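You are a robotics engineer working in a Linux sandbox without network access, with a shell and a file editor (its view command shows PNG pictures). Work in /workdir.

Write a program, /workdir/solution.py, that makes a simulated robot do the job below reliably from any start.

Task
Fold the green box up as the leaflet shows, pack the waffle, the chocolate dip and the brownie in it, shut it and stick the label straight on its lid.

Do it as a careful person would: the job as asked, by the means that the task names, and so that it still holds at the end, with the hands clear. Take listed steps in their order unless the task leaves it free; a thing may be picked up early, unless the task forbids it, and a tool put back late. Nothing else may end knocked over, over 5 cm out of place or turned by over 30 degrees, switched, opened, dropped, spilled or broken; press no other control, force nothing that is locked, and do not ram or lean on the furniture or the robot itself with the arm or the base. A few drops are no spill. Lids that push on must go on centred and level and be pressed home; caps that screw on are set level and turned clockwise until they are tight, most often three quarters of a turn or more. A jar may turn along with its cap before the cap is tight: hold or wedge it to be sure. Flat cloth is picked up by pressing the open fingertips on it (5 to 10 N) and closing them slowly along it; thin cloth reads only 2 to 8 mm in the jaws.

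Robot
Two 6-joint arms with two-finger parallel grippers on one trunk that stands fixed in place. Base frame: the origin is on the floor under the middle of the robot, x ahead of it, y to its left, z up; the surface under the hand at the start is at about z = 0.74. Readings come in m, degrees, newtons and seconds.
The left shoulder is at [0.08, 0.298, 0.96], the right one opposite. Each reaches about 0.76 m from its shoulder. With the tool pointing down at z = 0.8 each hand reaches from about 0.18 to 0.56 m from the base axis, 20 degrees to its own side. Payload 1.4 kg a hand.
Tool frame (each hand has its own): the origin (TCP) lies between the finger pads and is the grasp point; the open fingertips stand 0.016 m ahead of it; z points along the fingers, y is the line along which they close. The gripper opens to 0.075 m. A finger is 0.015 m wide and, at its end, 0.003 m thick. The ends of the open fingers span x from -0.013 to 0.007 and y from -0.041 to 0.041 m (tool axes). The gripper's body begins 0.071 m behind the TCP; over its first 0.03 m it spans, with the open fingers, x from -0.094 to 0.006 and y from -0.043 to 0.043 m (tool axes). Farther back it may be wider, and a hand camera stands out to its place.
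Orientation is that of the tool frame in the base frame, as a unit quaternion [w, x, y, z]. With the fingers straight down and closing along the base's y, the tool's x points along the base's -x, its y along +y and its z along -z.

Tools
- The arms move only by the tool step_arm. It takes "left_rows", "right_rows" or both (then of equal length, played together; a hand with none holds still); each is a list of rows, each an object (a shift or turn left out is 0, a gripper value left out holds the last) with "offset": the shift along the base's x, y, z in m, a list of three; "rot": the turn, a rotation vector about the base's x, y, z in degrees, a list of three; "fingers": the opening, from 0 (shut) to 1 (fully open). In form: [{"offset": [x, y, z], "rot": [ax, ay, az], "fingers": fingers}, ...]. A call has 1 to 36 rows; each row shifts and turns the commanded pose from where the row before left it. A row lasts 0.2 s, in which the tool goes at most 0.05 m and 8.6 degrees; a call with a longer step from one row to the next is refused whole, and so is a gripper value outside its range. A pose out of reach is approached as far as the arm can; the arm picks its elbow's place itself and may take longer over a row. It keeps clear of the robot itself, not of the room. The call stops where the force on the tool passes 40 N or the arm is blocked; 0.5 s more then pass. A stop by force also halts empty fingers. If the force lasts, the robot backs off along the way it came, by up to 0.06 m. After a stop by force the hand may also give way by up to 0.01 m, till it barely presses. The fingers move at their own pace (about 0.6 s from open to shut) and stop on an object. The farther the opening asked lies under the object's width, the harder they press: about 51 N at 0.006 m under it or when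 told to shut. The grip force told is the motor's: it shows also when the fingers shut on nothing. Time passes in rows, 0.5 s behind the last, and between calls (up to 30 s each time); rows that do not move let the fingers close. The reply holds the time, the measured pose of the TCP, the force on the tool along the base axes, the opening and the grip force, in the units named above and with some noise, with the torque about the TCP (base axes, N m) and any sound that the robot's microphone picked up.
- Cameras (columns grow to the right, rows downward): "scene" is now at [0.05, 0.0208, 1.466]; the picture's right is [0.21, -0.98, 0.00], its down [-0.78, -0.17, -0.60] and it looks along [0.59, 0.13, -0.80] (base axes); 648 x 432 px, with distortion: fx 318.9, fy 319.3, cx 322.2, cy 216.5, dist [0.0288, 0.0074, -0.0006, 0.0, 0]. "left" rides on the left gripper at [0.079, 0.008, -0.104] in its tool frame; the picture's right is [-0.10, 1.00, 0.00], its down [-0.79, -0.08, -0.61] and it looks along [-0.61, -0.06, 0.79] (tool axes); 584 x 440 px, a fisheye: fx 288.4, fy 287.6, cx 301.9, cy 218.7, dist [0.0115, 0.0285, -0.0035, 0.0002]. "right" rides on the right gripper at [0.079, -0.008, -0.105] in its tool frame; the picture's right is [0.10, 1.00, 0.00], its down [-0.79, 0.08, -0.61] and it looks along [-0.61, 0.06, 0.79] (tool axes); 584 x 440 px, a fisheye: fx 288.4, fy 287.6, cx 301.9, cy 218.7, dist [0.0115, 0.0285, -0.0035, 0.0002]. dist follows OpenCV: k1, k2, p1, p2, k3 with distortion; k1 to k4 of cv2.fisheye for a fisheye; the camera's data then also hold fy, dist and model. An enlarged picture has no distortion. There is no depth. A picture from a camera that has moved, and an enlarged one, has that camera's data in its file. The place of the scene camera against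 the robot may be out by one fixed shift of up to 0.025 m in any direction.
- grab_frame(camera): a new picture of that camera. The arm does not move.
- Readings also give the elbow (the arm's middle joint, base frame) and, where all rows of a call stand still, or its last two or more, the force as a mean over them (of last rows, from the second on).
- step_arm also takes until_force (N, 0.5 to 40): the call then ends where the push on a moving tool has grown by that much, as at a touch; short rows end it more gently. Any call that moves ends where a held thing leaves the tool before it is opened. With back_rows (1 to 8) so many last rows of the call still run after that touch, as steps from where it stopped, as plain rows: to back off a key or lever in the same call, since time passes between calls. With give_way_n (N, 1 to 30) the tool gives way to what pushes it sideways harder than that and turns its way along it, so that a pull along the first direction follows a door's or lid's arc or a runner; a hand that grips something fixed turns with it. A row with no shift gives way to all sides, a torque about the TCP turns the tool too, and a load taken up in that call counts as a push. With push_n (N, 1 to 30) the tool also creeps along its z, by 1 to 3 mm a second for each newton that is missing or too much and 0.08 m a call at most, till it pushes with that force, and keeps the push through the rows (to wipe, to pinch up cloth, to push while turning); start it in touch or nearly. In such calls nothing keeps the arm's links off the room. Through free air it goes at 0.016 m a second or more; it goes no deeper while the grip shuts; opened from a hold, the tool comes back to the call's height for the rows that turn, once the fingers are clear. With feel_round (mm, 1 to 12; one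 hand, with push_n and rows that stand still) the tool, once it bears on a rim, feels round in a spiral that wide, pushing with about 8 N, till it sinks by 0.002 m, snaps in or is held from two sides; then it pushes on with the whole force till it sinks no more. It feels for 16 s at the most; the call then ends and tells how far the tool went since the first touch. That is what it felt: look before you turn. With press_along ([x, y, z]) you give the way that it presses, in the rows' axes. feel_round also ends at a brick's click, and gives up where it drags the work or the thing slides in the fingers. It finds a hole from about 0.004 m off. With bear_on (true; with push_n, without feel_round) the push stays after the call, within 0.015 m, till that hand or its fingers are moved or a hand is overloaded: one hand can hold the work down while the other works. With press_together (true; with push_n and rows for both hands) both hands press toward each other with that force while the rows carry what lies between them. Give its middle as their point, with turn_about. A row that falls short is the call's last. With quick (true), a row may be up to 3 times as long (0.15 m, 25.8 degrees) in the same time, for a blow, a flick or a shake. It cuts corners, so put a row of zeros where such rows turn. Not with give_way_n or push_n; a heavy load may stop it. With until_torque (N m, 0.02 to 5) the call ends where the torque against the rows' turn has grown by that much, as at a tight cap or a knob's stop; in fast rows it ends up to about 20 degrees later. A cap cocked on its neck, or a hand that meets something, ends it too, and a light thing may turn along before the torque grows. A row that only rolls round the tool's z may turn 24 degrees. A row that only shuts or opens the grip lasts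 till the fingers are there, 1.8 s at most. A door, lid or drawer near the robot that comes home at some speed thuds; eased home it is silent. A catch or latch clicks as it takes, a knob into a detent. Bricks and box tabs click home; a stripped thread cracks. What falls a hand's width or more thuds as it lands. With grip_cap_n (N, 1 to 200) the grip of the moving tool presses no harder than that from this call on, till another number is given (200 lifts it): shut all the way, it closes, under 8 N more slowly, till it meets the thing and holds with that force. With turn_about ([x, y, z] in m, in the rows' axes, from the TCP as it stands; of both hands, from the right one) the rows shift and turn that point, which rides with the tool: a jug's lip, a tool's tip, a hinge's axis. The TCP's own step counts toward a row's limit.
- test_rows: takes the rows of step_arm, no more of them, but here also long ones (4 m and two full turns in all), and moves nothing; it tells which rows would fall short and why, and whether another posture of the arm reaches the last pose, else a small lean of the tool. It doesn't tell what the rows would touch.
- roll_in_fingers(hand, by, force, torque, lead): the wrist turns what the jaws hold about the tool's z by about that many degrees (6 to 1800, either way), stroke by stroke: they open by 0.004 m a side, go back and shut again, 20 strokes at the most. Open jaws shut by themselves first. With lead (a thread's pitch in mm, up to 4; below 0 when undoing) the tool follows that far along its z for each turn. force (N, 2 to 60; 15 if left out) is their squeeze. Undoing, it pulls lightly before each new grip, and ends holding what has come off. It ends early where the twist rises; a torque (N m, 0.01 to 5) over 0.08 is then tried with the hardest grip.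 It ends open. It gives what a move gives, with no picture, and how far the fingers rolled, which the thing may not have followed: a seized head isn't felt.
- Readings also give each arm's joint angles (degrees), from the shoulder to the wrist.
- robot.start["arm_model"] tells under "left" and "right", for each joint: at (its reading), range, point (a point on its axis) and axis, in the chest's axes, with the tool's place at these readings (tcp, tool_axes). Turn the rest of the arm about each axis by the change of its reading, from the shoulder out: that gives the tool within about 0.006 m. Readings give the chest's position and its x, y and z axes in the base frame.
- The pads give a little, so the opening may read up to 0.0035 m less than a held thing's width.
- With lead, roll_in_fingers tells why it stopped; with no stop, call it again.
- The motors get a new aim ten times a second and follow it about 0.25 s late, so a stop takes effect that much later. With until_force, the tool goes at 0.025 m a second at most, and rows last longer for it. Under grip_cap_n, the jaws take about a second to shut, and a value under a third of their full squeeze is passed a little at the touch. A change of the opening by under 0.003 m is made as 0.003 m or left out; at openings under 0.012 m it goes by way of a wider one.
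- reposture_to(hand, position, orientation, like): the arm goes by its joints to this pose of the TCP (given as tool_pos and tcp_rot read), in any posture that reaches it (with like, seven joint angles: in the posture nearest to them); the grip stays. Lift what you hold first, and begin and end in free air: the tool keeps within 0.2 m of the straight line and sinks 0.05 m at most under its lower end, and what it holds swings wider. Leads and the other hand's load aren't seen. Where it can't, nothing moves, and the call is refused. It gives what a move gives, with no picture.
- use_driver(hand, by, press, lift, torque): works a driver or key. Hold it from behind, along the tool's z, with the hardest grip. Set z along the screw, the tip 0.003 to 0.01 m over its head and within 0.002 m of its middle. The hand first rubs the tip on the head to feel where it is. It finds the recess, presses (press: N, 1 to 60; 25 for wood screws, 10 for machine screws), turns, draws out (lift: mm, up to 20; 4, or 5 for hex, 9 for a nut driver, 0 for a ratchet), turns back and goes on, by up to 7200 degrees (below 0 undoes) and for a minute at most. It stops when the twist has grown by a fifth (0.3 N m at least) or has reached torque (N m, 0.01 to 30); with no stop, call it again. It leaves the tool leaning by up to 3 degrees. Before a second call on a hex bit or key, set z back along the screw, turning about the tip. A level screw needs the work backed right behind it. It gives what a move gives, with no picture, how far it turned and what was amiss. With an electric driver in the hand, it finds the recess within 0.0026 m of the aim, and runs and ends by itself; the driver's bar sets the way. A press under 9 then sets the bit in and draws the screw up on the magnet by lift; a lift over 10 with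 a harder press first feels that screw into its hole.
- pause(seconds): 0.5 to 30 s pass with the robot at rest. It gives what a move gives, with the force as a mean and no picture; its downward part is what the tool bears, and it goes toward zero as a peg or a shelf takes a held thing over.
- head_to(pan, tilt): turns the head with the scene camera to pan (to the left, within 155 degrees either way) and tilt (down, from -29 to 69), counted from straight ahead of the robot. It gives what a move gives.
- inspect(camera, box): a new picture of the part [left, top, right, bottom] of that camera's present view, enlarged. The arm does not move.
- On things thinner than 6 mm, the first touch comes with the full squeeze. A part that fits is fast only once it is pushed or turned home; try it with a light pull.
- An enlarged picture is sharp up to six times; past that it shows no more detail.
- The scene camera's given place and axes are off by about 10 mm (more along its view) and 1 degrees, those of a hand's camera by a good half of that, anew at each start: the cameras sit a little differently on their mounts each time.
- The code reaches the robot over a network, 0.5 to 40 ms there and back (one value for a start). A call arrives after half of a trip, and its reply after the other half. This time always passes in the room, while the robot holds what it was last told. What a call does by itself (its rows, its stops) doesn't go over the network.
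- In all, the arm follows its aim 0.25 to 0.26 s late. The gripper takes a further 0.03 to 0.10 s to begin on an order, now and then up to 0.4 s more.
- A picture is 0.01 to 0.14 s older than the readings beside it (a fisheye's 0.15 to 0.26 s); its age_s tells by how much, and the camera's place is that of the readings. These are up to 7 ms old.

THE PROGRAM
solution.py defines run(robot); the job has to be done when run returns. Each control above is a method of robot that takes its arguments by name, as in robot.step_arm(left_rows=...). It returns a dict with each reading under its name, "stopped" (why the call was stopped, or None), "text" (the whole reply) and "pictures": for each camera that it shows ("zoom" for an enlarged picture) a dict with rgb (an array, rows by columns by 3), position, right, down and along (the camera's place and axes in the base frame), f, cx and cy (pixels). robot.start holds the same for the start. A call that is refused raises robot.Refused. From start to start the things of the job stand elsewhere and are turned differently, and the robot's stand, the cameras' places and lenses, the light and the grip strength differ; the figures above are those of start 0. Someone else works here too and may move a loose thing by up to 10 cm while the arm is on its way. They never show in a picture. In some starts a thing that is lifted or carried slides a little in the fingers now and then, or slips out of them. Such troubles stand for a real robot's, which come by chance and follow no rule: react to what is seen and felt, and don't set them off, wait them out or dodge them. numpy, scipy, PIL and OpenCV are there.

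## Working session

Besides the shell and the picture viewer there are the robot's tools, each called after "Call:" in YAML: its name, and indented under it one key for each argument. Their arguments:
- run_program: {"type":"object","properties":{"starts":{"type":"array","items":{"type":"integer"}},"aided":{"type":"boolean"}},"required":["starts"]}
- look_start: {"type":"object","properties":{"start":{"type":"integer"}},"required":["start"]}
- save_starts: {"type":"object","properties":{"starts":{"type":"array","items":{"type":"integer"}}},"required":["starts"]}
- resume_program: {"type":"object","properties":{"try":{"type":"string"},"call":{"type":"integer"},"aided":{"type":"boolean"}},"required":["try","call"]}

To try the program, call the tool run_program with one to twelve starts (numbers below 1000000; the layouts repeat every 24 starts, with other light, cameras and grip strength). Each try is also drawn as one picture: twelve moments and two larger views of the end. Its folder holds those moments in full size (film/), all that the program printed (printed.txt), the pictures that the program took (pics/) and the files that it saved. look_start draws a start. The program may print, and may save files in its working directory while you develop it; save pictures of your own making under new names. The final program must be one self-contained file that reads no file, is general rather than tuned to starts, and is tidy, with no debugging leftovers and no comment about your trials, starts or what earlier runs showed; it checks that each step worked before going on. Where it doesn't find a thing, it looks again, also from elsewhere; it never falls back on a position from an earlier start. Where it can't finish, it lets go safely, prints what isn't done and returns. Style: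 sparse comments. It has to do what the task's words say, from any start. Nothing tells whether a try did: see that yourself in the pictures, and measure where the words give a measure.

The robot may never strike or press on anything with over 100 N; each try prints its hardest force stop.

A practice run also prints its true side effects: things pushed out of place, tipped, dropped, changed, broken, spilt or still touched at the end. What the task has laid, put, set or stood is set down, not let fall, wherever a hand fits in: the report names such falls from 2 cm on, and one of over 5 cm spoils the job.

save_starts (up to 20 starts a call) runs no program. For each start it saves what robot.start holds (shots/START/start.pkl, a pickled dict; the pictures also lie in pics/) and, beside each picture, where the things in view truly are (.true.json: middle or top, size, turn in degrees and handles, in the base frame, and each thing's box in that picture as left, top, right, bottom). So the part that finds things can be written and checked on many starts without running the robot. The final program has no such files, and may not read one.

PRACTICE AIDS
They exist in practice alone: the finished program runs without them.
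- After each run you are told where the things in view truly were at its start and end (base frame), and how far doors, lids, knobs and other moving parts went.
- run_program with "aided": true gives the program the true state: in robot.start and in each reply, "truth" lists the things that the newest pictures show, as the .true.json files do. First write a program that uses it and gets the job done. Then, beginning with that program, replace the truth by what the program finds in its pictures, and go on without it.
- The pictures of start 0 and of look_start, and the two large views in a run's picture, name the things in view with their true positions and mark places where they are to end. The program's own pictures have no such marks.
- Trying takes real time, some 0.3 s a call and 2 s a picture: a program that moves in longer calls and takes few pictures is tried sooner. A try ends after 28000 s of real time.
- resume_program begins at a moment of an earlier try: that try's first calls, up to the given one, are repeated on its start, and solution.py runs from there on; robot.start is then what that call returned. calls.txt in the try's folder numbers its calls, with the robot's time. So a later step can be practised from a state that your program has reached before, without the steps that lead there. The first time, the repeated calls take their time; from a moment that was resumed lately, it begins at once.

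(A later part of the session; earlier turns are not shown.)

```bash
cd /workdir && cat src/20_arm.py
```

```text
# ---------------------------------------------------------------- arms

class Trouble(Exception):
    pass


class Stopped(Trouble):
    pass


FRICTION = np.radians([0.15, 1.1, 0.85, 0.6, 0.65, 0.55])
PLAY = np.radians([-0.12, -0.06, 0.02, -0.05, -0.14, -0.2])
SAG = np.radians([0.0, 0.04, 0.05, 0.5, 0.1, 0.04])
SOFTNESS = 1 / np.array([80.0, 80.0, 80.0, 10.5, 10.5, 10.5])
OPEN = 0.075
TIP = np.array([0.0, 0.0, 0.016])
PALM = np.array([0.0, 0.0, -0.071])
HAND = np.array([(x, y * s, z) for s in (-1, 1) for x, y, z in (
    (0, 40, 16), (7, 58, -60), (-94, 43, -71), (-94, 43, -101), (94, 22, -92), (94, 22, -120))]) / 1000
# Balls that stand for the hand: place in the tool frame, then the radius kept from the trunk and from the other arm.
BALLS = np.array([(0, 0, 0, -58, 17), (3, 38, 12, -54, 5), (3, -38, 12, -54, 5), (-45, 0, -86, 1, 15),
                  (-85, 35, -86, -31, 16), (-85, -35, -86, -31, 16), (0, 35, -86, -33, 8), (0, -35, -86, -33, 8),
                  (79, 0, -104, -39, 14), (-44, 0, -140, -35, 31), (40, 0, -120, -53, 10),
                  (0, 0, 0, -25, 34), (0, 0, 0, -19, 46), (0, 0, 0, -5, 51)]) / 1000


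# Balls that enclose the hand: place in the tool frame and radius.
HULL = np.array([(x, y, -90, 23) for x in (-74, -44, -14) for y in (-24, 24)]
                + [(-44, 0, -128, 36), (-44, 0, -165, 36), (79, 0, -106, 23), (40, 0, -120, 14)]
                + [(x, y * s, z, r) for s in (-1, 1) for x, y, z, r in ((0, 30, 6, 12), (-8, 30, -22, 15), (-14, 30, -50, 18), (-46, 30, -56, 16))]) / 1000


def beyond(a, b):
    return np.hypot(np.maximum(a, 0), np.maximum(b, 0)) + np.minimum(np.maximum(a, b), 0)


class Arm:
    """One arm: what it was told, where its motors are, and where the tool then truly is."""

    def __init__(self, start, hand):
        self.hand = hand
        self.side = -1 if hand == "left" else 1
        self.chain = Chain(start, hand)
        self.told = read_pose(start, hand)
        self.q = read_joints(start, hand)
        self.aim = self.q.copy()
        self.way = np.zeros(6)
        self.trim = np.zeros(6)
        self.load = np.zeros(3)
        self.contact = TIP
        self.strain = np.zeros(6)
        self.offsets = np.zeros(6)
        self.base = np.eye(4)
        self.mount = inv(self.told) @ View(start["pictures"][hand]).T
        self.goal = self.true_pose(self.q)
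        self.read(start)

    def read(self, reply):
        self.q = self.chain.ik(read_pose(reply, self.hand), read_joints(reply, self.hand))[0]
        self.force = np.array(reply[self.hand + "_wrist_force"], float)
        self.width = reply[self.hand + "_grip_width"]

    def gravity(self, q):
        T, P, A = self.chain.frames(q)
        links = [((P[1] + P[2]) / 2, 1.5), ((P[2] + P[3]) / 2, 1.0), ((P[3] + P[4]) / 2, 0.45),
                 ((P[4] + P[5]) / 2, 0.4), (apply(T, [-0.04, 0, -0.09]), 0.75)]
        places = np.array([p for p, _ in links])
        weights = 9.81 * np.array([m for _, m in links])
        torque = np.zeros(6)
        for i in range(1, 6):
            lever = weights[i - 1:] @ (places[i - 1:] - P[i])
            torque[i] = A[i, 1] * lever[0] - A[i, 0] * lever[1]
        return torque

    def flex(self, q, way):
        return SAG * (self.gravity(q) - self.strain) + PLAY * way

    def true_pose(self, q):
        return self.base @ self.chain.fk(q + self.offsets + self.flex(q, self.way))

    @property
    def T(self):
        return self.true_pose(self.q)

    @property
    def lag(self):
        return apply(self.goal, TIP) - apply(self.T, TIP)

    def solve(self, T, q):
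        """Motor angles that put the tool at T, and by how much they miss it."""
        goal = inv(self.base) @ T
        for _ in range(2):
            shift = self.offsets + SAG * self.gravity(q)
            q, miss = self.chain.ik(goal, q + shift, (-0.06, -0.06))
            q = q - shift
        over = np.maximum(self.chain.low + 0.02 - q, q - self.chain.high + 0.02).max()
        return np.clip(q, self.chain.low, self.chain.high), max(miss, 0.15 * over)

    def command(self):
        q = self.aim + (FRICTION - PLAY) * self.way + self.trim + (SOFTNESS + SAG) * self.strain
        return self.chain.fk(np.clip(q, self.chain.low, self.chain.high))

    def step_to(self, T, load, ease=2.0):
        """The command that brings the tool to T and has it push there with the force `load`."""
        q, miss = self.solve(T, self.aim)
        if miss > 0.001:
            q = self.nearest(T, self.aim, 0.35)
            d, a = gap(self.true_pose(q), T)
            if d > 0.012 or a > 20:
                raise Trouble("a place is out of the %s arm's reach" % self.hand)
        strain = self.chain.jacobian(q)[1].T @ np.r_[load, np.cross(T[:3, :3] @ self.contact, load)]
        change = q - self.aim + 0.5 * SOFTNESS * (strain - self.strain)
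        self.way = np.clip(self.way + np.clip(change / np.radians(0.1), -ease, ease), -1, 1)
        self.trim *= np.exp(-np.abs(q - self.aim) / np.radians(8))
        self.aim, self.goal, self.load, self.strain = q, T, load, strain
        return self.command()

    def correct(self):
        """Shift the command so that joints stuck short of their aim get there."""
        error = self.aim - PLAY * self.way + SAG * self.strain - self.q
        off = np.abs(error) > np.radians([0.08, 0.08, 0.08, 0.2, 0.2, 0.4])
        turning = off & (error * self.way < 0.5 * np.abs(error))
        self.trim = np.clip(self.trim + np.where(off, error, 0) * np.where(turning, 0.0, 1.0), -0.03, 0.03)
        self.trim = np.where(turning, 0.5 * self.trim - 0.15 * FRICTION * np.sign(error), self.trim)
        self.way = np.where(off, np.sign(error), self.way)
        return self.command()

    def eased(self, T, axis, elbow=50):
        """T, leaned about this axis through the fingertips as far as it takes to keep the elbow bent."""
        tip, start = apply(T, TIP), np.r_[self.aim[0], 0.9, 1.3, 0.7, self.aim[4:]]
        for lean in range(0, 40, 2):
            leaned = hinge(tip, axis, np.radians(lean)) @ T
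            q, miss = self.solve(leaned, start)
            if miss < 0.001 and q[2] > np.radians(elbow):
                break
        return leaned

    def nearest(self, T, q, shy=1.0):
        """Motor angles well inside their ranges that bring the tool to T's place, turned as nearly like it as can be."""
        margin = shy * np.radians([[3, 3, 22, 4, 4, 3], [3, 3, 4, 4, 4, 3]])
        shift = self.offsets + SAG * self.gravity(q)
        return self.chain.ik(inv(self.base) @ T, q + shift, margin, 0.03)[0] - shift

    def route(self, stops):
        """Joint angles along straight lines through free air, bent where the joints can't follow them."""
        path, A = [self.aim], self.goal
        for B in stops:
            last, turns = self.nearest(B, self.posture(B)), path[-1:]
            for T in line(A, B, 0.04, 7.0):
                turns.append(self.nearest(T, turns[-1]))
            if np.abs(turns[-1] - last).max() > 0.2 or np.abs(np.diff(turns, axis=0)).max() > 0.35:
                turns = np.linspace(path[-1], last, int(np.abs(last - path[-1]).max() / 0.1) + 2)
            path += list(turns[1:])
            A = self.true_pose(path[-1])
        return path[1:]

    def posture(self, T):
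        """A first guess at the joints for T."""
        x, y, _ = T[:3, 3] - 0.15 * T[:3, 2] - self.chain.points[0]
        turn = np.arctan2(y, x)
        out, across = rz(np.degrees(turn))[:, :2].T @ T[:3, 2]
        q = np.r_[self.side * turn, 0.7, 1.5, 0.9 - np.arctan2(out, -T[2, 2]), np.arccos(self.side * across), 0]
        R = self.chain.fk(q)[:3, :3].T @ T[:3, :3]
        q[5] = self.side * np.arctan2(R[1, 0], R[0, 0])
        return self.chain.ik(T, np.clip(q, self.chain.low, self.chain.high))[0]

    def balls(self, q):
        T, P, _ = self.chain.frames(q)
        return np.r_[apply(T, BALLS[:-3, :3]), P[3:5], [(3 * P[3] + P[2]) / 4]]

    def hull(self, q):
        """Centres and radii of balls that enclose the hand and the forearm."""
        T, P, A = self.chain.frames(q)
        arm = [P[4] - self.side * d * A[4] for d in (0, 0.025, 0.05)] + [P[3] + k * (P[2] - P[3]) for k in (0, 0.2, 0.4)]
        return np.r_[apply(T, HULL[:, :3]), arm], np.r_[HULL[:, 3], [0.036] * 3, [0.046] * 3]

    def room(self, q, obstacles):
        centres, radii = self.hull(q)
        return (obstacles.query(centres)[0] - radii).min()

    def comfort(self, T, q=None):
        """Joints for T, and the least room (degrees or mm) to the joints' ends, the trunk and the table."""
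        q, miss = self.solve(T, self.posture(T) if q is None else q)
        if miss > 0.001:
            return q, -10 - 1000 * miss
        x, y, z = self.balls(q).T
        trunk = np.minimum(beyond(x - 0.224, z - 0.911), beyond(np.hypot(x - 0.065, np.abs(y) - 0.3) - 0.118, z - 1.064))
        joints = np.degrees(np.minimum(q - self.chain.low, self.chain.high - q)) - [0, 0, 25, 0, 12, 0]
        return q, min(joints.min(), 1000 * (trunk - BALLS[:, 3]).min() - 10, 1000 * (z[-3:].min() - TABLE) - 45,
                      1000 * (apply(T, HAND[np.abs(HAND[:, 2]) > 0.05])[:, 2].min() - TABLE) - 3)

    def restart(self, reply):
        """After a stop the robot aims at where the arm is."""
        self.told, self.aim = read_pose(reply, self.hand), self.q.copy()
        self.way, self.trim, self.strain, self.load = np.zeros(6), np.zeros(6), np.zeros(6), np.zeros(3)
        self.goal = self.T

    def reaches(self, poses, q=None):
        q = self.aim if q is None else q
        for T in poses:
            q, miss = self.solve(T, q)
            if miss > 0.001:
                return None
        return q


def line(A, B, step=0.03, turn=6.0):
    d, a = gap(A, B)
    n = int(max(1, np.ceil(d / step), np.ceil(a / turn)))
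    return [blend(A, B, (i + 1) / n) for i in range(n)]


def through(A, poses, step=0.03, turn=6.0):
    path = []
    for B in poses:
        path += line(A, B, step, turn)
        A = B
    return path


def ramp(points, steps):
    """These tuples of numbers joined up, with no change larger than `steps`; the first is left out."""
    return [p for a, b in zip(points, points[1:]) for p in np.linspace(a, b, int(np.abs(np.subtract(b, a) / steps).max()) + 2)[1:]]


def shifted(T, d):
    return pose(T[:3, 3] + d, T[:3, :3])


def raised(T, dz):
    return shifted(T, [0, 0, dz])


def lifted(T, clear):
    """T, raised till all of the hand is this high over the table."""
    return raised(T, max(0.0, TABLE + clear - apply(T, HAND)[:, 2].min()))


SHORTFALL = re.compile(r"(left|right) hand out of reach.*?\(row (\d+):.*?short by ([\d.]+) m and ([\d.]+) deg")


def as_row(A, B, fingers):
    row = {"offset": (B[:3, 3] - A[:3, 3]).tolist(), "rot": np.degrees(logm(B[:3, :3] @ A[:3, :3].T)).tolist()}
    return row if fingers is None else {**row, "fingers": float(fingers)}


class Rig:
    """The robot: plays paths of true tool poses on either or both arms."""

    def __init__(self, robot):
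        self.robot = robot
        self.left, self.right = self.arms = [Arm(robot.start, hand) for hand in HANDS]
        self.reply = robot.start
        self.clicks = 0

    def other(self, arm):
        return self.right if arm is self.left else self.left

    def take(self, reply):
        self.reply = reply
        self.clicks += sum(row.count("click") for row in reply["text"].splitlines() if row.startswith("heard"))
        for arm in self.arms:
            arm.read(reply)

    def send(self, commands, skips=8, **options):
        """commands: {arm: [(commanded pose, fingers), ...]}, all equally long. Rows that fall short are skipped."""
        tracks = {arm: [(arm.told, None)] for arm in commands}
        for stage in zip(*commands.values()):
            gaps = [gap(track[-1][0], T) for track, (T, _) in zip(tracks.values(), stage)]
            n = int(max(max(1, np.ceil(d / 0.049), np.ceil(a / 8.4)) for d, a in gaps))
            for track, (T, fingers) in zip(tracks.values(), stage):
                track += [(blend(track[-1][0], T, (i + 1) / n), fingers) for i in range(n)]
        total = len(track) - 1
        count = min(total, 36)
        self.take(self.robot.step_arm(**{arm.hand + "_rows": [as_row(A, *b) for (A, _), b in zip(track, track[1:count + 1])]
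                                         for arm, track in tracks.items()}, **options))
        if self.reply["stopped"]:
            why, holding = self.reply["stopped"], {arm: (arm.goal, 0.8 * arm.load) for arm in self.arms if arm not in commands}
            for arm in self.arms:
                arm.restart(self.reply)
            for arm, (T, load) in holding.items():
                if load.any():
                    self.play({arm: [T] * 3}, loads={arm: load})
            raise Stopped(why)
        short = {hand: (int(row), 1000 * float(d) + float(a)) for hand, row, d, a in SHORTFALL.findall(self.reply["text"])}
        count = min([count] + [row for row, _ in short.values()])
        for arm, track in tracks.items():
            before, arm.told = track[count - 1][0], track[count][0]
            if arm.hand in short:
                arm.told = blend(arm.told, before, min(1.0, short[arm.hand][1] / (gap(before, arm.told) @ np.array([1000, 1]) + 0.01)))
        if short and not skips:
            for arm in commands:
                arm.restart(self.reply)
                arm.told = tracks[arm][count - 1][0]
            raise Stopped("the arms can't follow a path")
        if count < total:
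            self.send({arm: track[count + 1:] for arm, track in tracks.items()}, skips - bool(short), **options)

    def play(self, paths, fingers=None, loads={}, ease=2.0, **options):
        """paths: {arm: [true poses]}, one pose a row; the shorter one waits at its end. Loads change evenly."""
        n = max(len(p) for p in paths.values())
        commands, before = {}, [dict(vars(arm)) for arm in self.arms]
        for arm in {*paths, *loads}:
            path = list(paths.get(arm, [arm.goal]))
            path += path[-1:] * (n - len(path))
            f = fingers.get(arm) if isinstance(fingers, dict) else fingers if arm in paths else None
            forces = np.linspace(arm.load, np.asarray(loads.get(arm, arm.load), float), n + 1)[1:]
            try:
                steps = [arm.step_to(T, load, ease) for T, load in zip(path, forces)]
            except Trouble:
                for each, state in zip(self.arms, before):
                    vars(each).update(state)
                raise
            commands[arm] = list(zip(steps, f if np.ndim(f) else [f] * n))
        self.send(commands, **options)

    def bear(self, loads, rows=4):
        self.play({arm: [arm.goal] * rows for arm in loads}, loads=loads)

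    def settle(self, arms, tolerance=0.001, tries=4):
        for _ in range(tries):
            late = [arm for arm in arms if gap(arm.T, arm.goal)[0] > tolerance]
            if not late:
                break
            self.send({arm: [(arm.correct(), None)] * 2 for arm in late})

    def go(self, goals, fingers=None, step=0.035, turn=6.5, tolerance=None, **options):
        """goals: {arm: pose or list of poses}, joined by straight lines."""
        paths = {arm: through(arm.goal, g if isinstance(g, list) else [g], step, turn) for arm, g in goals.items()}
        self.play(paths, fingers, **options)
        if tolerance:
            self.settle(list(goals), tolerance)

    def grip(self, arm, fingers, **options):
        for _ in range(3):
            before = arm.width
            self.send({arm: [(arm.told, fingers)] * 3}, **options)
            if abs(arm.width - before) < 0.002 or abs(arm.width - fingers * OPEN) < 0.004:
                break
```

```bash
cd /workdir && cat src/50_job.py src/60_fold.py
```

```text
# ---------------------------------------------------------------- the job

def tool(tip, along, camera):
    """Tool pose with the fingertips at tip, the fingers along `along` and the camera's side toward `camera`."""
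    z = unit(along)
    x = unit(np.asarray(camera, float) - z * np.dot(camera, z))
    R = np.array([x, np.cross(z, x), z]).T
    return pose(np.asarray(tip, float) - R @ TIP, R)


def mm(*values):
    return np.array(values, float) / 1000


class Cell(Rig):
    """The robot with its cameras."""

    def __init__(self, robot):
        super().__init__(robot)
        self.scene_fix = np.eye(4)
        self.B = None
        self.angles = {}

    def force(self, *newtons):
        return self.B[:3, :3] @ np.array(newtons, float)

    def rest_pose(self, arm):
        return pose([0.24, -0.47 * arm.side, 0.99], rz(-25 * arm.side) @ DOWN)

    def obstacles(self):
        return cKDTree(box_points(self.B, self.angles))

    def transit(self, arm, first, last):
        """Poses from here to `first`, and on to `last` by a way that keeps the arm off the box's raised panels."""
        if self.B is None:
            return [arm.true_pose(q) for q in arm.route([first, last])]
        obstacles = self.obstacles()
        A, C = first[:3, 3], last[:3, 3]
        near, out = min(A[0], C[0], self.B[0, 3]), -arm.side * max(-arm.side * A[1], -arm.side * C[1])
        ways = [[]] + [[pose([max(near - back, 0.28), out - arm.side * wide, max(A[2], C[2]) + up], blend(first, last, s)[:3, :3])]
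                       for back, wide, up in ((0.03, 0, 0), (0.07, 0.04, 0.02), (0.11, 0.09, 0.04)) for s in (1, 0)]
        ways += [[shifted(first, [-back, 0, up]), shifted(last, [-back, 0, up])] for back, up in ((0.04, 0.03), (0, 0.07))]
        best = -np.inf, None
        for via in ways:
            path = arm.route([first, *via, last])
            rooms = np.array([arm.room(q, obstacles) for q in path])
            start = np.argmin([gap(arm.true_pose(q), first) @ np.array([1, 0.001]) for q in path])
            spare = rooms[start:].min() - min(0.014, rooms[start] - 0.003, rooms[-1] - 0.003)
            best = max(best, (spare, path), key=lambda b: b[0])
            if spare >= 0:
                break
        self.trace_route(arm, len(via), best[0], rooms)
        return [arm.true_pose(q) for q in best[1]]

    def park(self, arms=None, fingers=None):
        self.play({arm: self.transit(arm, lifted(arm.goal, 0.16), self.rest_pose(arm)) for arm in arms or self.arms}, fingers)

    def approach(self, arm, T, fingers, clear=0.11, tolerance=0.0015):
        """Up, across at a height of `clear` over the table, and down to T, slowly at the end."""
        path = self.transit(arm, lifted(arm.goal, clear), lifted(raised(T, 0.025), clear))
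        path += line(path[-1], raised(T, 0.025), 0.04, 7) + line(raised(T, 0.025), T, 0.006)
        self.play({arm: path}, fingers, {arm: np.zeros(3)})
        if tolerance:
            self.settle([arm], tolerance)

    def release(self, arm, opening=0.022, back=0.09):
        """Takes the load off, opens the jaws a little more and draws the hand back along the fingers."""
        arm.contact = TIP
        self.play({arm: [arm.T] * 3}, loads={arm: np.zeros(3)})
        if opening:
            self.grip(arm, min(1.0, (arm.width + opening) / OPEN), grip_cap_n=200)
        self.go({arm: arm.goal @ pose([0, 0, -back])})

    def trying(self, step, *args):
        """Does a step; where it is stopped or out of reach, the hands that made it draw back."""
        busy = [arm for arm in args if isinstance(arm, Arm)] or self.arms
        try:
            step(*args)
            return True
        except Trouble as trouble:
            note("trying", trouble)
            for arm in busy:
                for back in (0.06, 0.03):
                    with suppress(Trouble):
                        self.release(arm, 0.012, back)
                        break
            return False

    def scene(self):
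        view = View(self.robot.grab_frame(camera="scene")["pictures"]["scene"])
        view.T = self.scene_fix @ view.T
        return view

    def zoom(self, points, margin=12):
        """An enlarged scene picture of these points."""
        pixels = self.wide.project(points)
        low = np.maximum(pixels.min(0) - margin, 0)
        high = np.minimum(pixels.max(0) + margin, self.wide.size - 1)
        view = View(self.robot.inspect(camera="scene", box=[int(v) for v in (*low, *high)])["pictures"]["zoom"])
        view.T = self.scene_fix @ view.T
        return view

    def hand_view(self, arm):
        view = View(self.robot.grab_frame(camera=arm.hand)["pictures"][arm.hand])
        view.T = arm.T @ arm.mount
        return view

    def sight_poses(self, arm, B):
        """Varied poses from which the hand's camera sees the blank."""
        rng = np.random.default_rng(3)
        middle = apply(B, mm(0, 50, 0))
        poses = []
        for roll in (-75, -50, -25, 0, 0, 25, 50, 75, 95):
            for _ in range(300):
                R = (rx(arm.side * rng.uniform(-5, 50)) @ ry(rng.uniform(-40, 15))
                     @ rz(arm.side * (roll + rng.uniform(-12, 12))) @ DOWN)
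                T = pose([rng.uniform(0.28, 0.48), -arm.side * rng.uniform(-0.06, 0.2), rng.uniform(0.865, 0.90)], R)
                eye = T @ arm.mount
                look = eye[:3, 2]
                spot = eye[:3, 3] + look * (TABLE - eye[2, 3]) / min(look[2], -0.01)
                if (look[2] < -0.55 and eye[2, 3] > 0.9 and np.linalg.norm(spot - middle) < 0.15
                        and arm.reaches(line(poses[-1] if poses else self.rest_pose(arm), T, 0.1, 25)) is not None):
                    poses.append(T)
                    break
        return poses

    def calibrate(self):
        self.robot.head_to(pan=0, tilt=57)
        self.park(fingers=1.0)
        self.scene_fix = np.eye(4)
        self.wide = self.scene()
        given = self.wide.T
        B, match = find_blank(self.wide)
        scene_in_blank = camera_from_blank(self.wide, B)
        if scene_in_blank is None:
            raise Trouble("the flat box was not found")
        sights, tips = {}, {}
        for arm in self.arms:
            sights[arm] = []
            for T in self.sight_poses(arm, B):
                self.play({arm: line(arm.goal, T, 0.045, 7.5) + [T]})
                view = self.hand_view(arm)
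                seen = camera_from_blank(view, B)
                if seen is not None:
                    sights[arm].append((arm.q.copy(), arm.way.copy(), seen, view))
            self.park([arm])
            tips[arm] = fingertips([s[3] for s in sights[arm]], arm.mount)
        self.B, fit = calibrate(self.arms, sights, tips, scene_in_blank, given, B)
        self.scene_fix = self.B @ scene_in_blank @ inv(given)
        self.wide.T = self.scene_fix @ given
        note("calibrated", [len(s) for s in sights.values()], [t is not None for t in tips.values()], np.median(np.abs(fit.fun)))
# ---------------------------------------------------------------- folding

class Folder(Arranger):
    """Moves that fold the box. Places are in mm in the box frame; s is -1 on the left and 1 on the right."""

    def at(self, tip, along, camera=(0, -1, 0), finger=None, width=OPEN):
        """Tool pose; with `finger` (a direction), the tip of the finger on that side goes to `tip`."""
        T = tool(mm(*tip), along, camera)
        if finger is not None:
            T = T @ pose([0, -width / 2 * np.sign(T[:3, 1] @ finger), 0])
        return self.B @ T

    def on_panel(self, name, angles, tip, along, camera):
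        return panel_poses(self.B, angles)[name] @ tool(mm(*tip), along, camera)

    def spot(self, name, point, **angles):
        """A point of a panel, in the box frame, with some creases at other angles than they are now."""
        return apply(panel_poses(np.eye(4), {**self.angles, **angles})[name], mm(*point)) * 1000

    def turning(self, T, point, axis, torque):
        """The force at the fingertips that puts this torque on a crease."""
        axis = self.force(*axis)
        lever = apply(T, TIP) - apply(self.B, mm(*point))
        lever -= axis * (lever @ axis)
        return torque * np.cross(axis, lever) / (lever @ lever)

    def hold(self, arm):
        """Keeps a fingertip pressed on the box's floor, anew if the box has moved under it."""
        spot, along = ((30, 20, 0), (-0.55, 0, -1)) if arm is self.right else ((-23, 17, 0), (0.36, 0.65, -1))

        def press(arm):
            T = self.at(spot, along)
            self.approach(arm, raised(T, 0.007), 0.0, tolerance=None)
            self.go({arm: T}, step=0.003)
            self.bear({arm: [0, 0, -17]})

        for _ in range(4):
            if arm.load[2] < -15 and np.linalg.norm((apply(inv(self.B) @ arm.T, TIP) - mm(*spot))[:2]) < 0.009:
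                return
            if arm.load.any():
                self.let_go(arm, 0.02)
            self.trying(press, arm)
            self.look()
        raise Trouble("the box can't be held down")

    def let_go(self, arm, up=0.11):
        self.bear({arm: np.zeros(3)}, 3)
        self.go({arm: raised(arm.goal, up)})

    def edge_stroke(self, arm, crease, v, edge, stages):
        """Catches a side flap's edge with one pad and takes it through stages of (places, inward force).

        Places are counted outward and up from the crease. At first only friction lifts the edge."""
        s, holder, (x, z) = arm.side, self.other(arm), edge
        hold, harder = holder.load.copy(), min(self.attempt, 2)

        def pad(x, z):
            return arm.eased(self.at((s * (crease + x), v, z), (-s * tan(np.interp(x, [110, 135], [7, 1])), 0, -1),
                                     finger=(s, 0, 0)), self.B[:3, 0])

        def push(points, newtons, step, down=0):
            inward = self.force(-s * newtons, 0, 0)
            self.go({arm: [pad(*p) for p in points]}, step=step,
                    loads={arm: inward - [0, 0, down], holder: hold - 0.45 * inward})

        if z < 16:
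            down = 3.5 + 0.7 * harder
            self.approach(arm, pad(x + 10, 5), 1.0, tolerance=0.005)
            push([(x + 9, -2), (x + 6, -3)], 0, 0.003, down)
            push([(x + 2, -3), (x - 2, -3)], 7, 0.003, down)
            push([(x - 3, -3), (x - 4, -3)], 9.5 + harder, 0.003, down - 0.5)
            push([(x - 2, max(7, z)), polar(15, np.hypot(x, z) - 2)], 7 + harder, 0.003)
        else:
            self.approach(arm, pad(x + 14, max(3, z - 22)), 1.0, tolerance=0.005)
            push([(x - 4, max(3, z - 22))], 3, 0.004)
        for points, newtons in stages:
            points = [p for p in points if p[0] < x - 3]
            if points:
                push(points, newtons if z < 16 else min(newtons, 3), 0.006 if newtons else 0.009)
        return pad

    def crease_back_ear(self, arm):
        pad = self.edge_stroke(arm, 100, 84, polar(self.angles["bear" + "LR"[arm.side > 0]], 56.3), (
            ([polar(a, 52) for a in (20, 28, 36)], 6), ([(34, 31), (26, 31)], 3.5), ([polar(a, 40) for a in (62, 75)], 0.5),
            ([polar(a, 42) for a in range(85, 176, 10)], 0)))
        self.bear({arm: [0, 0, -6]}, 7)
        self.trace("flat", arm)
        self.go({arm: [pad(*polar(a, r)) for a, r in ((160, 44), (130, 46), (100, 50), (80, 60), (80, 90))]},
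                step=0.015, loads={arm: np.zeros(3)})

    def lift_front_ear(self, arm):
        pad = self.edge_stroke(arm, 100, -90, polar(self.angles["fear" + "LR"[arm.side > 0]], 56.3), (
            ([polar(a, 52) for a in (20, 24, 28)], 2.8), ([polar(a, 45) for a in (34, 47)], 0), ([polar(47, 45)], 0)))
        self.go({arm: [pad(62, 25), pad(66, 60)]}, step=0.012)

    def lift_front_wall(self, arm):
        """Takes the raised ear as a handle, bends the front wall up by it and lays the ear flat again."""
        s, name = arm.side, "fear" + "LR"[arm.side > 0]

        def leaning(wall, lean):
            return self.on_panel(name, {"front": wall, name: 55}, (s * 126, -92, -0.8), (-s, tan(lean), 0), (0, -1, 0))

        lean = max((12, 15, 18, 21), key=lambda lean: min(arm.comfort(leaning(wall, lean))[1] for wall in (0, 56)))
        T = leaning(0, lean)
        lower = apply(inv(self.B), apply(T, TIP) - 0.015 * T[:3, 1] * np.sign(T[2, 1])) * 1000

        def under(x, z):
            return shifted(T, self.force(s * (100 + x) - lower[0], 0, z - lower[2]) / 1000)

        self.approach(arm, under(68, 5), 0.4, tolerance=0.003)
        self.go({arm: [under(50, 5), under(40, 8), T]}, step=0.006)
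        self.grip(arm, 0.0)
        self.go({arm: [leaning(a, lean) for a in (10, 20, 30, 40, 50, 56, 45, 35, 25)]}, turn=4)
        self.grip(arm, 0.4)
        self.go({arm: arm.goal @ pose([0, 0, -0.045])})

    def flatten_front_ear(self, arm):
        s, name = arm.side, "fear" + "LR"[arm.side > 0]
        wall = self.angles["front"] - 4

        def tip(w):
            p = apply(panel_poses(np.eye(4), {"front": wall, name: w})[name], mm(s * 146, -100, 1)) * 1000
            return self.at(p, (-s * 0.25, 0, -1))

        self.approach(arm, tip(45), 0.0, tolerance=None)
        self.go({arm: [tip(w) for w in (30, 15, 0, -8, -8, 15, 45)]}, step=0.005)

    def overbend_front_wall(self, arm):
        s = arm.side

        def tip(x, z, lean):
            return self.at((s * 40, -61.6 - x, z), (0, tan(lean), -1), (s, 0, 0))

        def arc(angles, radius, lean, torque):
            path = [tip(*polar(a, radius), lean) for a in angles]
            self.go({arm: path}, step=0.008, loads={arm: self.turning(path[-1], (0, -61.6, 0), (-1, 0, 0), torque)})

        first = self.angles["front"]
        x, z = polar(first, 67.7)
        self.approach(arm, tip(x + 20, max(6, z - 22), 25), 0.0, tolerance=0.004)
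        self.go({arm: tip(x - 3, max(6, z - 22), 25)}, step=0.006)
        for angles in ((20, 35), (50, 65), (80, 95), (110, 125)):
            if angles[0] > first - 5:
                arc(angles, 54, 24, 0.3 if angles[0] > 1.6 * first else 0.08)
        arc((135, 145), 56, 15, 0.4)
        for torque in (0.9, 1.15, 1.35, 1.5):
            arc((163,), 56, 15, torque)
            if np.linalg.norm(arm.force) > 30:
                break
        self.bear({arm: arm.load}, 12)
        self.trace("flat", arm)
        self.go({arm: [tip(*polar(a, 54), 15) for a in (155, 140)]}, step=0.01, loads={arm: np.zeros(3)})
        self.go({arm: [tip(*polar(a, 54), 15) for a in (120, 100, 85)] + [tip(25, 60, 10), tip(25, 100, 10)]}, step=0.015)

    def crease_front_ear(self, arm):
        """Sweeps the upright ear round with a fingertip, low down so that the wall isn't pushed over."""
        s, wall = arm.side, min(self.angles["front"], 86) - 4

        def tip(w, up=0, off=4):
            (c, n), roll = polar(w, 1), np.interp(w, [10, 90], [70, 50])
            front, out = np.interp(w, [0, 40, 100, 150], [0.6, 0.45, 0, -0.3]), np.interp(w, [0, 60, 120, 170], [0, 0.25, 0.3, 0.2])
            ahead, inward = polar(roll, 1)
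            z = 11 + up + max(0, 35 * n * np.cos(np.radians(wall)))
            return self.at((s * (100 + 35 * c + off * n), -61.6 + 35 * n - off * c, z), (-s * out, front, -1),
                           (-s * inward, -ahead, -front * ahead - out * inward))

        first = self.angles["fear" + "LR"[s > 0]] - 8
        self.approach(arm, tip(first, off=15), 0.0, tolerance=0.004)
        for last, newtons in ((30, 1), (90, 1.3), (150, 2.2), (180, 2.5)):
            if last > first:
                c, n = polar(last, newtons)
                self.go({arm: [tip(w) for w in np.linspace(first, last, int(last - first) // 10 + 2)]}, step=0.01,
                        loads={arm: self.force(-s * n, c, 0)})
                first = last
        self.trace("flat", arm)
        self.go({arm: [tip(w, up) for w, up in ((160, 0), (140, 15), (115, 35), (95, 55), (80, 85))]}, step=0.015,
                loads={arm: np.zeros(3)})

    def side_edge(self, side):
        u, _, z = self.spot("inner" + "LR"[side > 0], (side * 242.5, 0, 0))
        return side * u - 103.3, z

    def lift_side(self, arm):
        pad = self.edge_stroke(arm, 103.3, 0, self.side_edge(arm.side), (
            ([(126, 41), (116, 46)], 4), ([(100, 52), (86, 59)], 2), ([polar(45, 102), polar(55, 104)], 0.5),
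            ([polar(a, r) for a, r in ((65, 108), (75, 112), (87, 116), (99, 118))], 0)))
        self.bear({arm: np.zeros(3)})
        self.trace("up", arm)
        self.go({arm: [pad(*polar(a, r)) for a, r in ((70, 120), (55, 126), (42, 140), (40, 165), (50, 190))]}, step=0.02)

    def raise_back_wall(self, arm):
        """Pinches the back ear's corner lightly, so that it pivots between the pads, and carries it round."""
        s, name, holder = arm.side, "bear" + "LR"[arm.side > 0], self.other(arm)

        def pinch(wall):
            """The ear is turned in a little on the way, so that the fingers pass the front ear."""
            square, turned = (panel_poses(self.B, {"back": wall, name: w})[name] for w in (90, np.interp(wall, [25, 80], [90, 110])))
            T = tool(apply(square, mm(s * 144, 104, -0.8)), self.force(0, tan(np.interp(wall, [0, 70], [12, 39])), -1), self.force(0, -1, 0))
            return turned @ inv(square) @ arm.eased(T, self.B[:3, 0]) @ pose(mm(-1, 0, 8))

        first, torque = self.angles["back"], 0.6
        self.approach(arm, pinch(first), 0.4, tolerance=0.002)
        self.grip(arm, 0.0, grip_cap_n=24)
        for wall in [wall for wall in (15, 30, 45, 60, 75, 88) if wall > first + 7] + [96]:
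            pull = self.turning(pinch(wall), (0, 61.6, 0), (1, 0, 0), torque)
            self.go({arm: [pinch(wall - 7), pinch(wall)]}, step=0.005, loads={arm: pull, holder: [*(-0.7 * pull[:2]), -24]})
            torque = np.clip(torque + 6 * arm.lag @ unit(pull), 0.3, 1.1)
        back = hinge(apply(self.B, mm(s * 100, 61.6, 0)), (0, 0, s), np.radians(8))
        self.play({arm: [arm.T] * 2 + line(arm.T, back @ arm.T, turn=3)}, loads={arm: [0, 0, -18], holder: np.zeros(3)})

    def right_front_wall(self, arm):
        def tip(v):
            return self.at((arm.side * 65, v, 45), (-arm.side * 0.2, tan(25), -1), (arm.side, 0, 0))

        self.approach(arm, tip(-90 - 60 * np.cos(np.radians(self.angles["front"]))), 0.0, tolerance=None)
        self.go({arm: tip(-68)}, step=0.006, loads={arm: self.force(0, 2, 0)})
        self.trace("righted", arm)
        self.go({arm: [tip(-85), raised(tip(-85), 0.05)]}, step=0.012, loads={arm: np.zeros(3)})

    def roll_side(self, arm):
        """One fingertip pushes the side up and over; the other then backs the outer wall while the jaws close."""
        s, self.clicks = arm.side, 0

        def tip(a, z, lean, width):
            return self.at((s * a, -5, z), (-s * tan(lean), tan(np.interp(lean, [-10, 20], [31, 25])), -1),
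                           finger=(-s, 0, 0), width=width / 1000)

        def about(centre, radius, angle, lean, width):
            return (*np.add(centre, polar(angle, radius)), lean, width)

        a, z = self.side_edge(s)
        first = self.angles["outer" + "LR"[s > 0]] + 8
        now = (a + 103.3 + 15, z - 20, 15, 14) if first < 70 else about((108, 0), 112, 75, 27, 54)
        self.approach(arm, tip(*now), now[3] / 1000 / OPEN, clear=0.16, tolerance=None)
        for points, inward, down in (
                ([about((108, 0), 112, w, np.interp(w, [45, 80], [15, 30]), np.interp(w, [45, 90], [14, 62]))
                  for w in np.linspace(min(first, 80), 90, 6)], 1.5, 0),
                ([about((104, 68), 43, w, 30, 62) for w in (105, 120, 135)], 3, 3),
                ([about((103, 70), 42, w, 30, width) for w, width in ((150, 62), (165, 58), (180, 50))], 0, 4),
                ([(60, 55, 20, 50), (59, 40, 10, 50), (64, 25, 0, 50), (69, 14, -10, 50)], 0, 2)):
            rows, now = ramp([now] + points, (7, 7, 3, 4)), points[-1]
            self.play({arm: [tip(*row) for row in rows]}, [row[3] / 1000 / OPEN for row in rows],
                      {arm: self.force(-s * inward, 0, -down)}, grip_cap_n=200)
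            if arm.lag[2] < -0.018:
                raise Stopped("a finger has landed on the side wall")
        self.grip(arm, 0.0, grip_cap_n=35)
        self.trace("shut", arm)
        self.grip(arm, 0.0, grip_cap_n=10)
        self.go({arm: tip(75, 22, 0, 50)}, step=0.004, turn=3, loads={arm: np.zeros(3)})
        self.bear({arm: [0, 0, -13]})
        self.trace("down %s" % self.clicks, arm)
        self.press_ridge(arm)

    def press_ridge(self, arm):
        """Slides the jaws along the double wall till the palm can press its ridge and the tabs go home."""
        def astride(z):
            return self.at((arm.side * 100, 27, z), (0, tan(44), -1))

        self.grip(arm, 0.0, grip_cap_n=5)
        self.go({arm: astride(17)}, step=0.006, turn=3, loads={arm: np.zeros(3)})
        self.trace("leaned %s" % self.clicks, arm)
        arm.contact = PALM
        for newtons in (12, 19, 25, 30):
            self.go({arm: [astride(10)] * 3}, step=0.003, loads={arm: [0, 0, -newtons]})
            self.trace("palm %s" % self.clicks, arm)
            if arm.force[2] > 30:
                break
        self.play({arm: [arm.T] * 3}, loads={arm: [0, 0, -12]})
        self.grip(arm, 0.0, grip_cap_n=30)
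```

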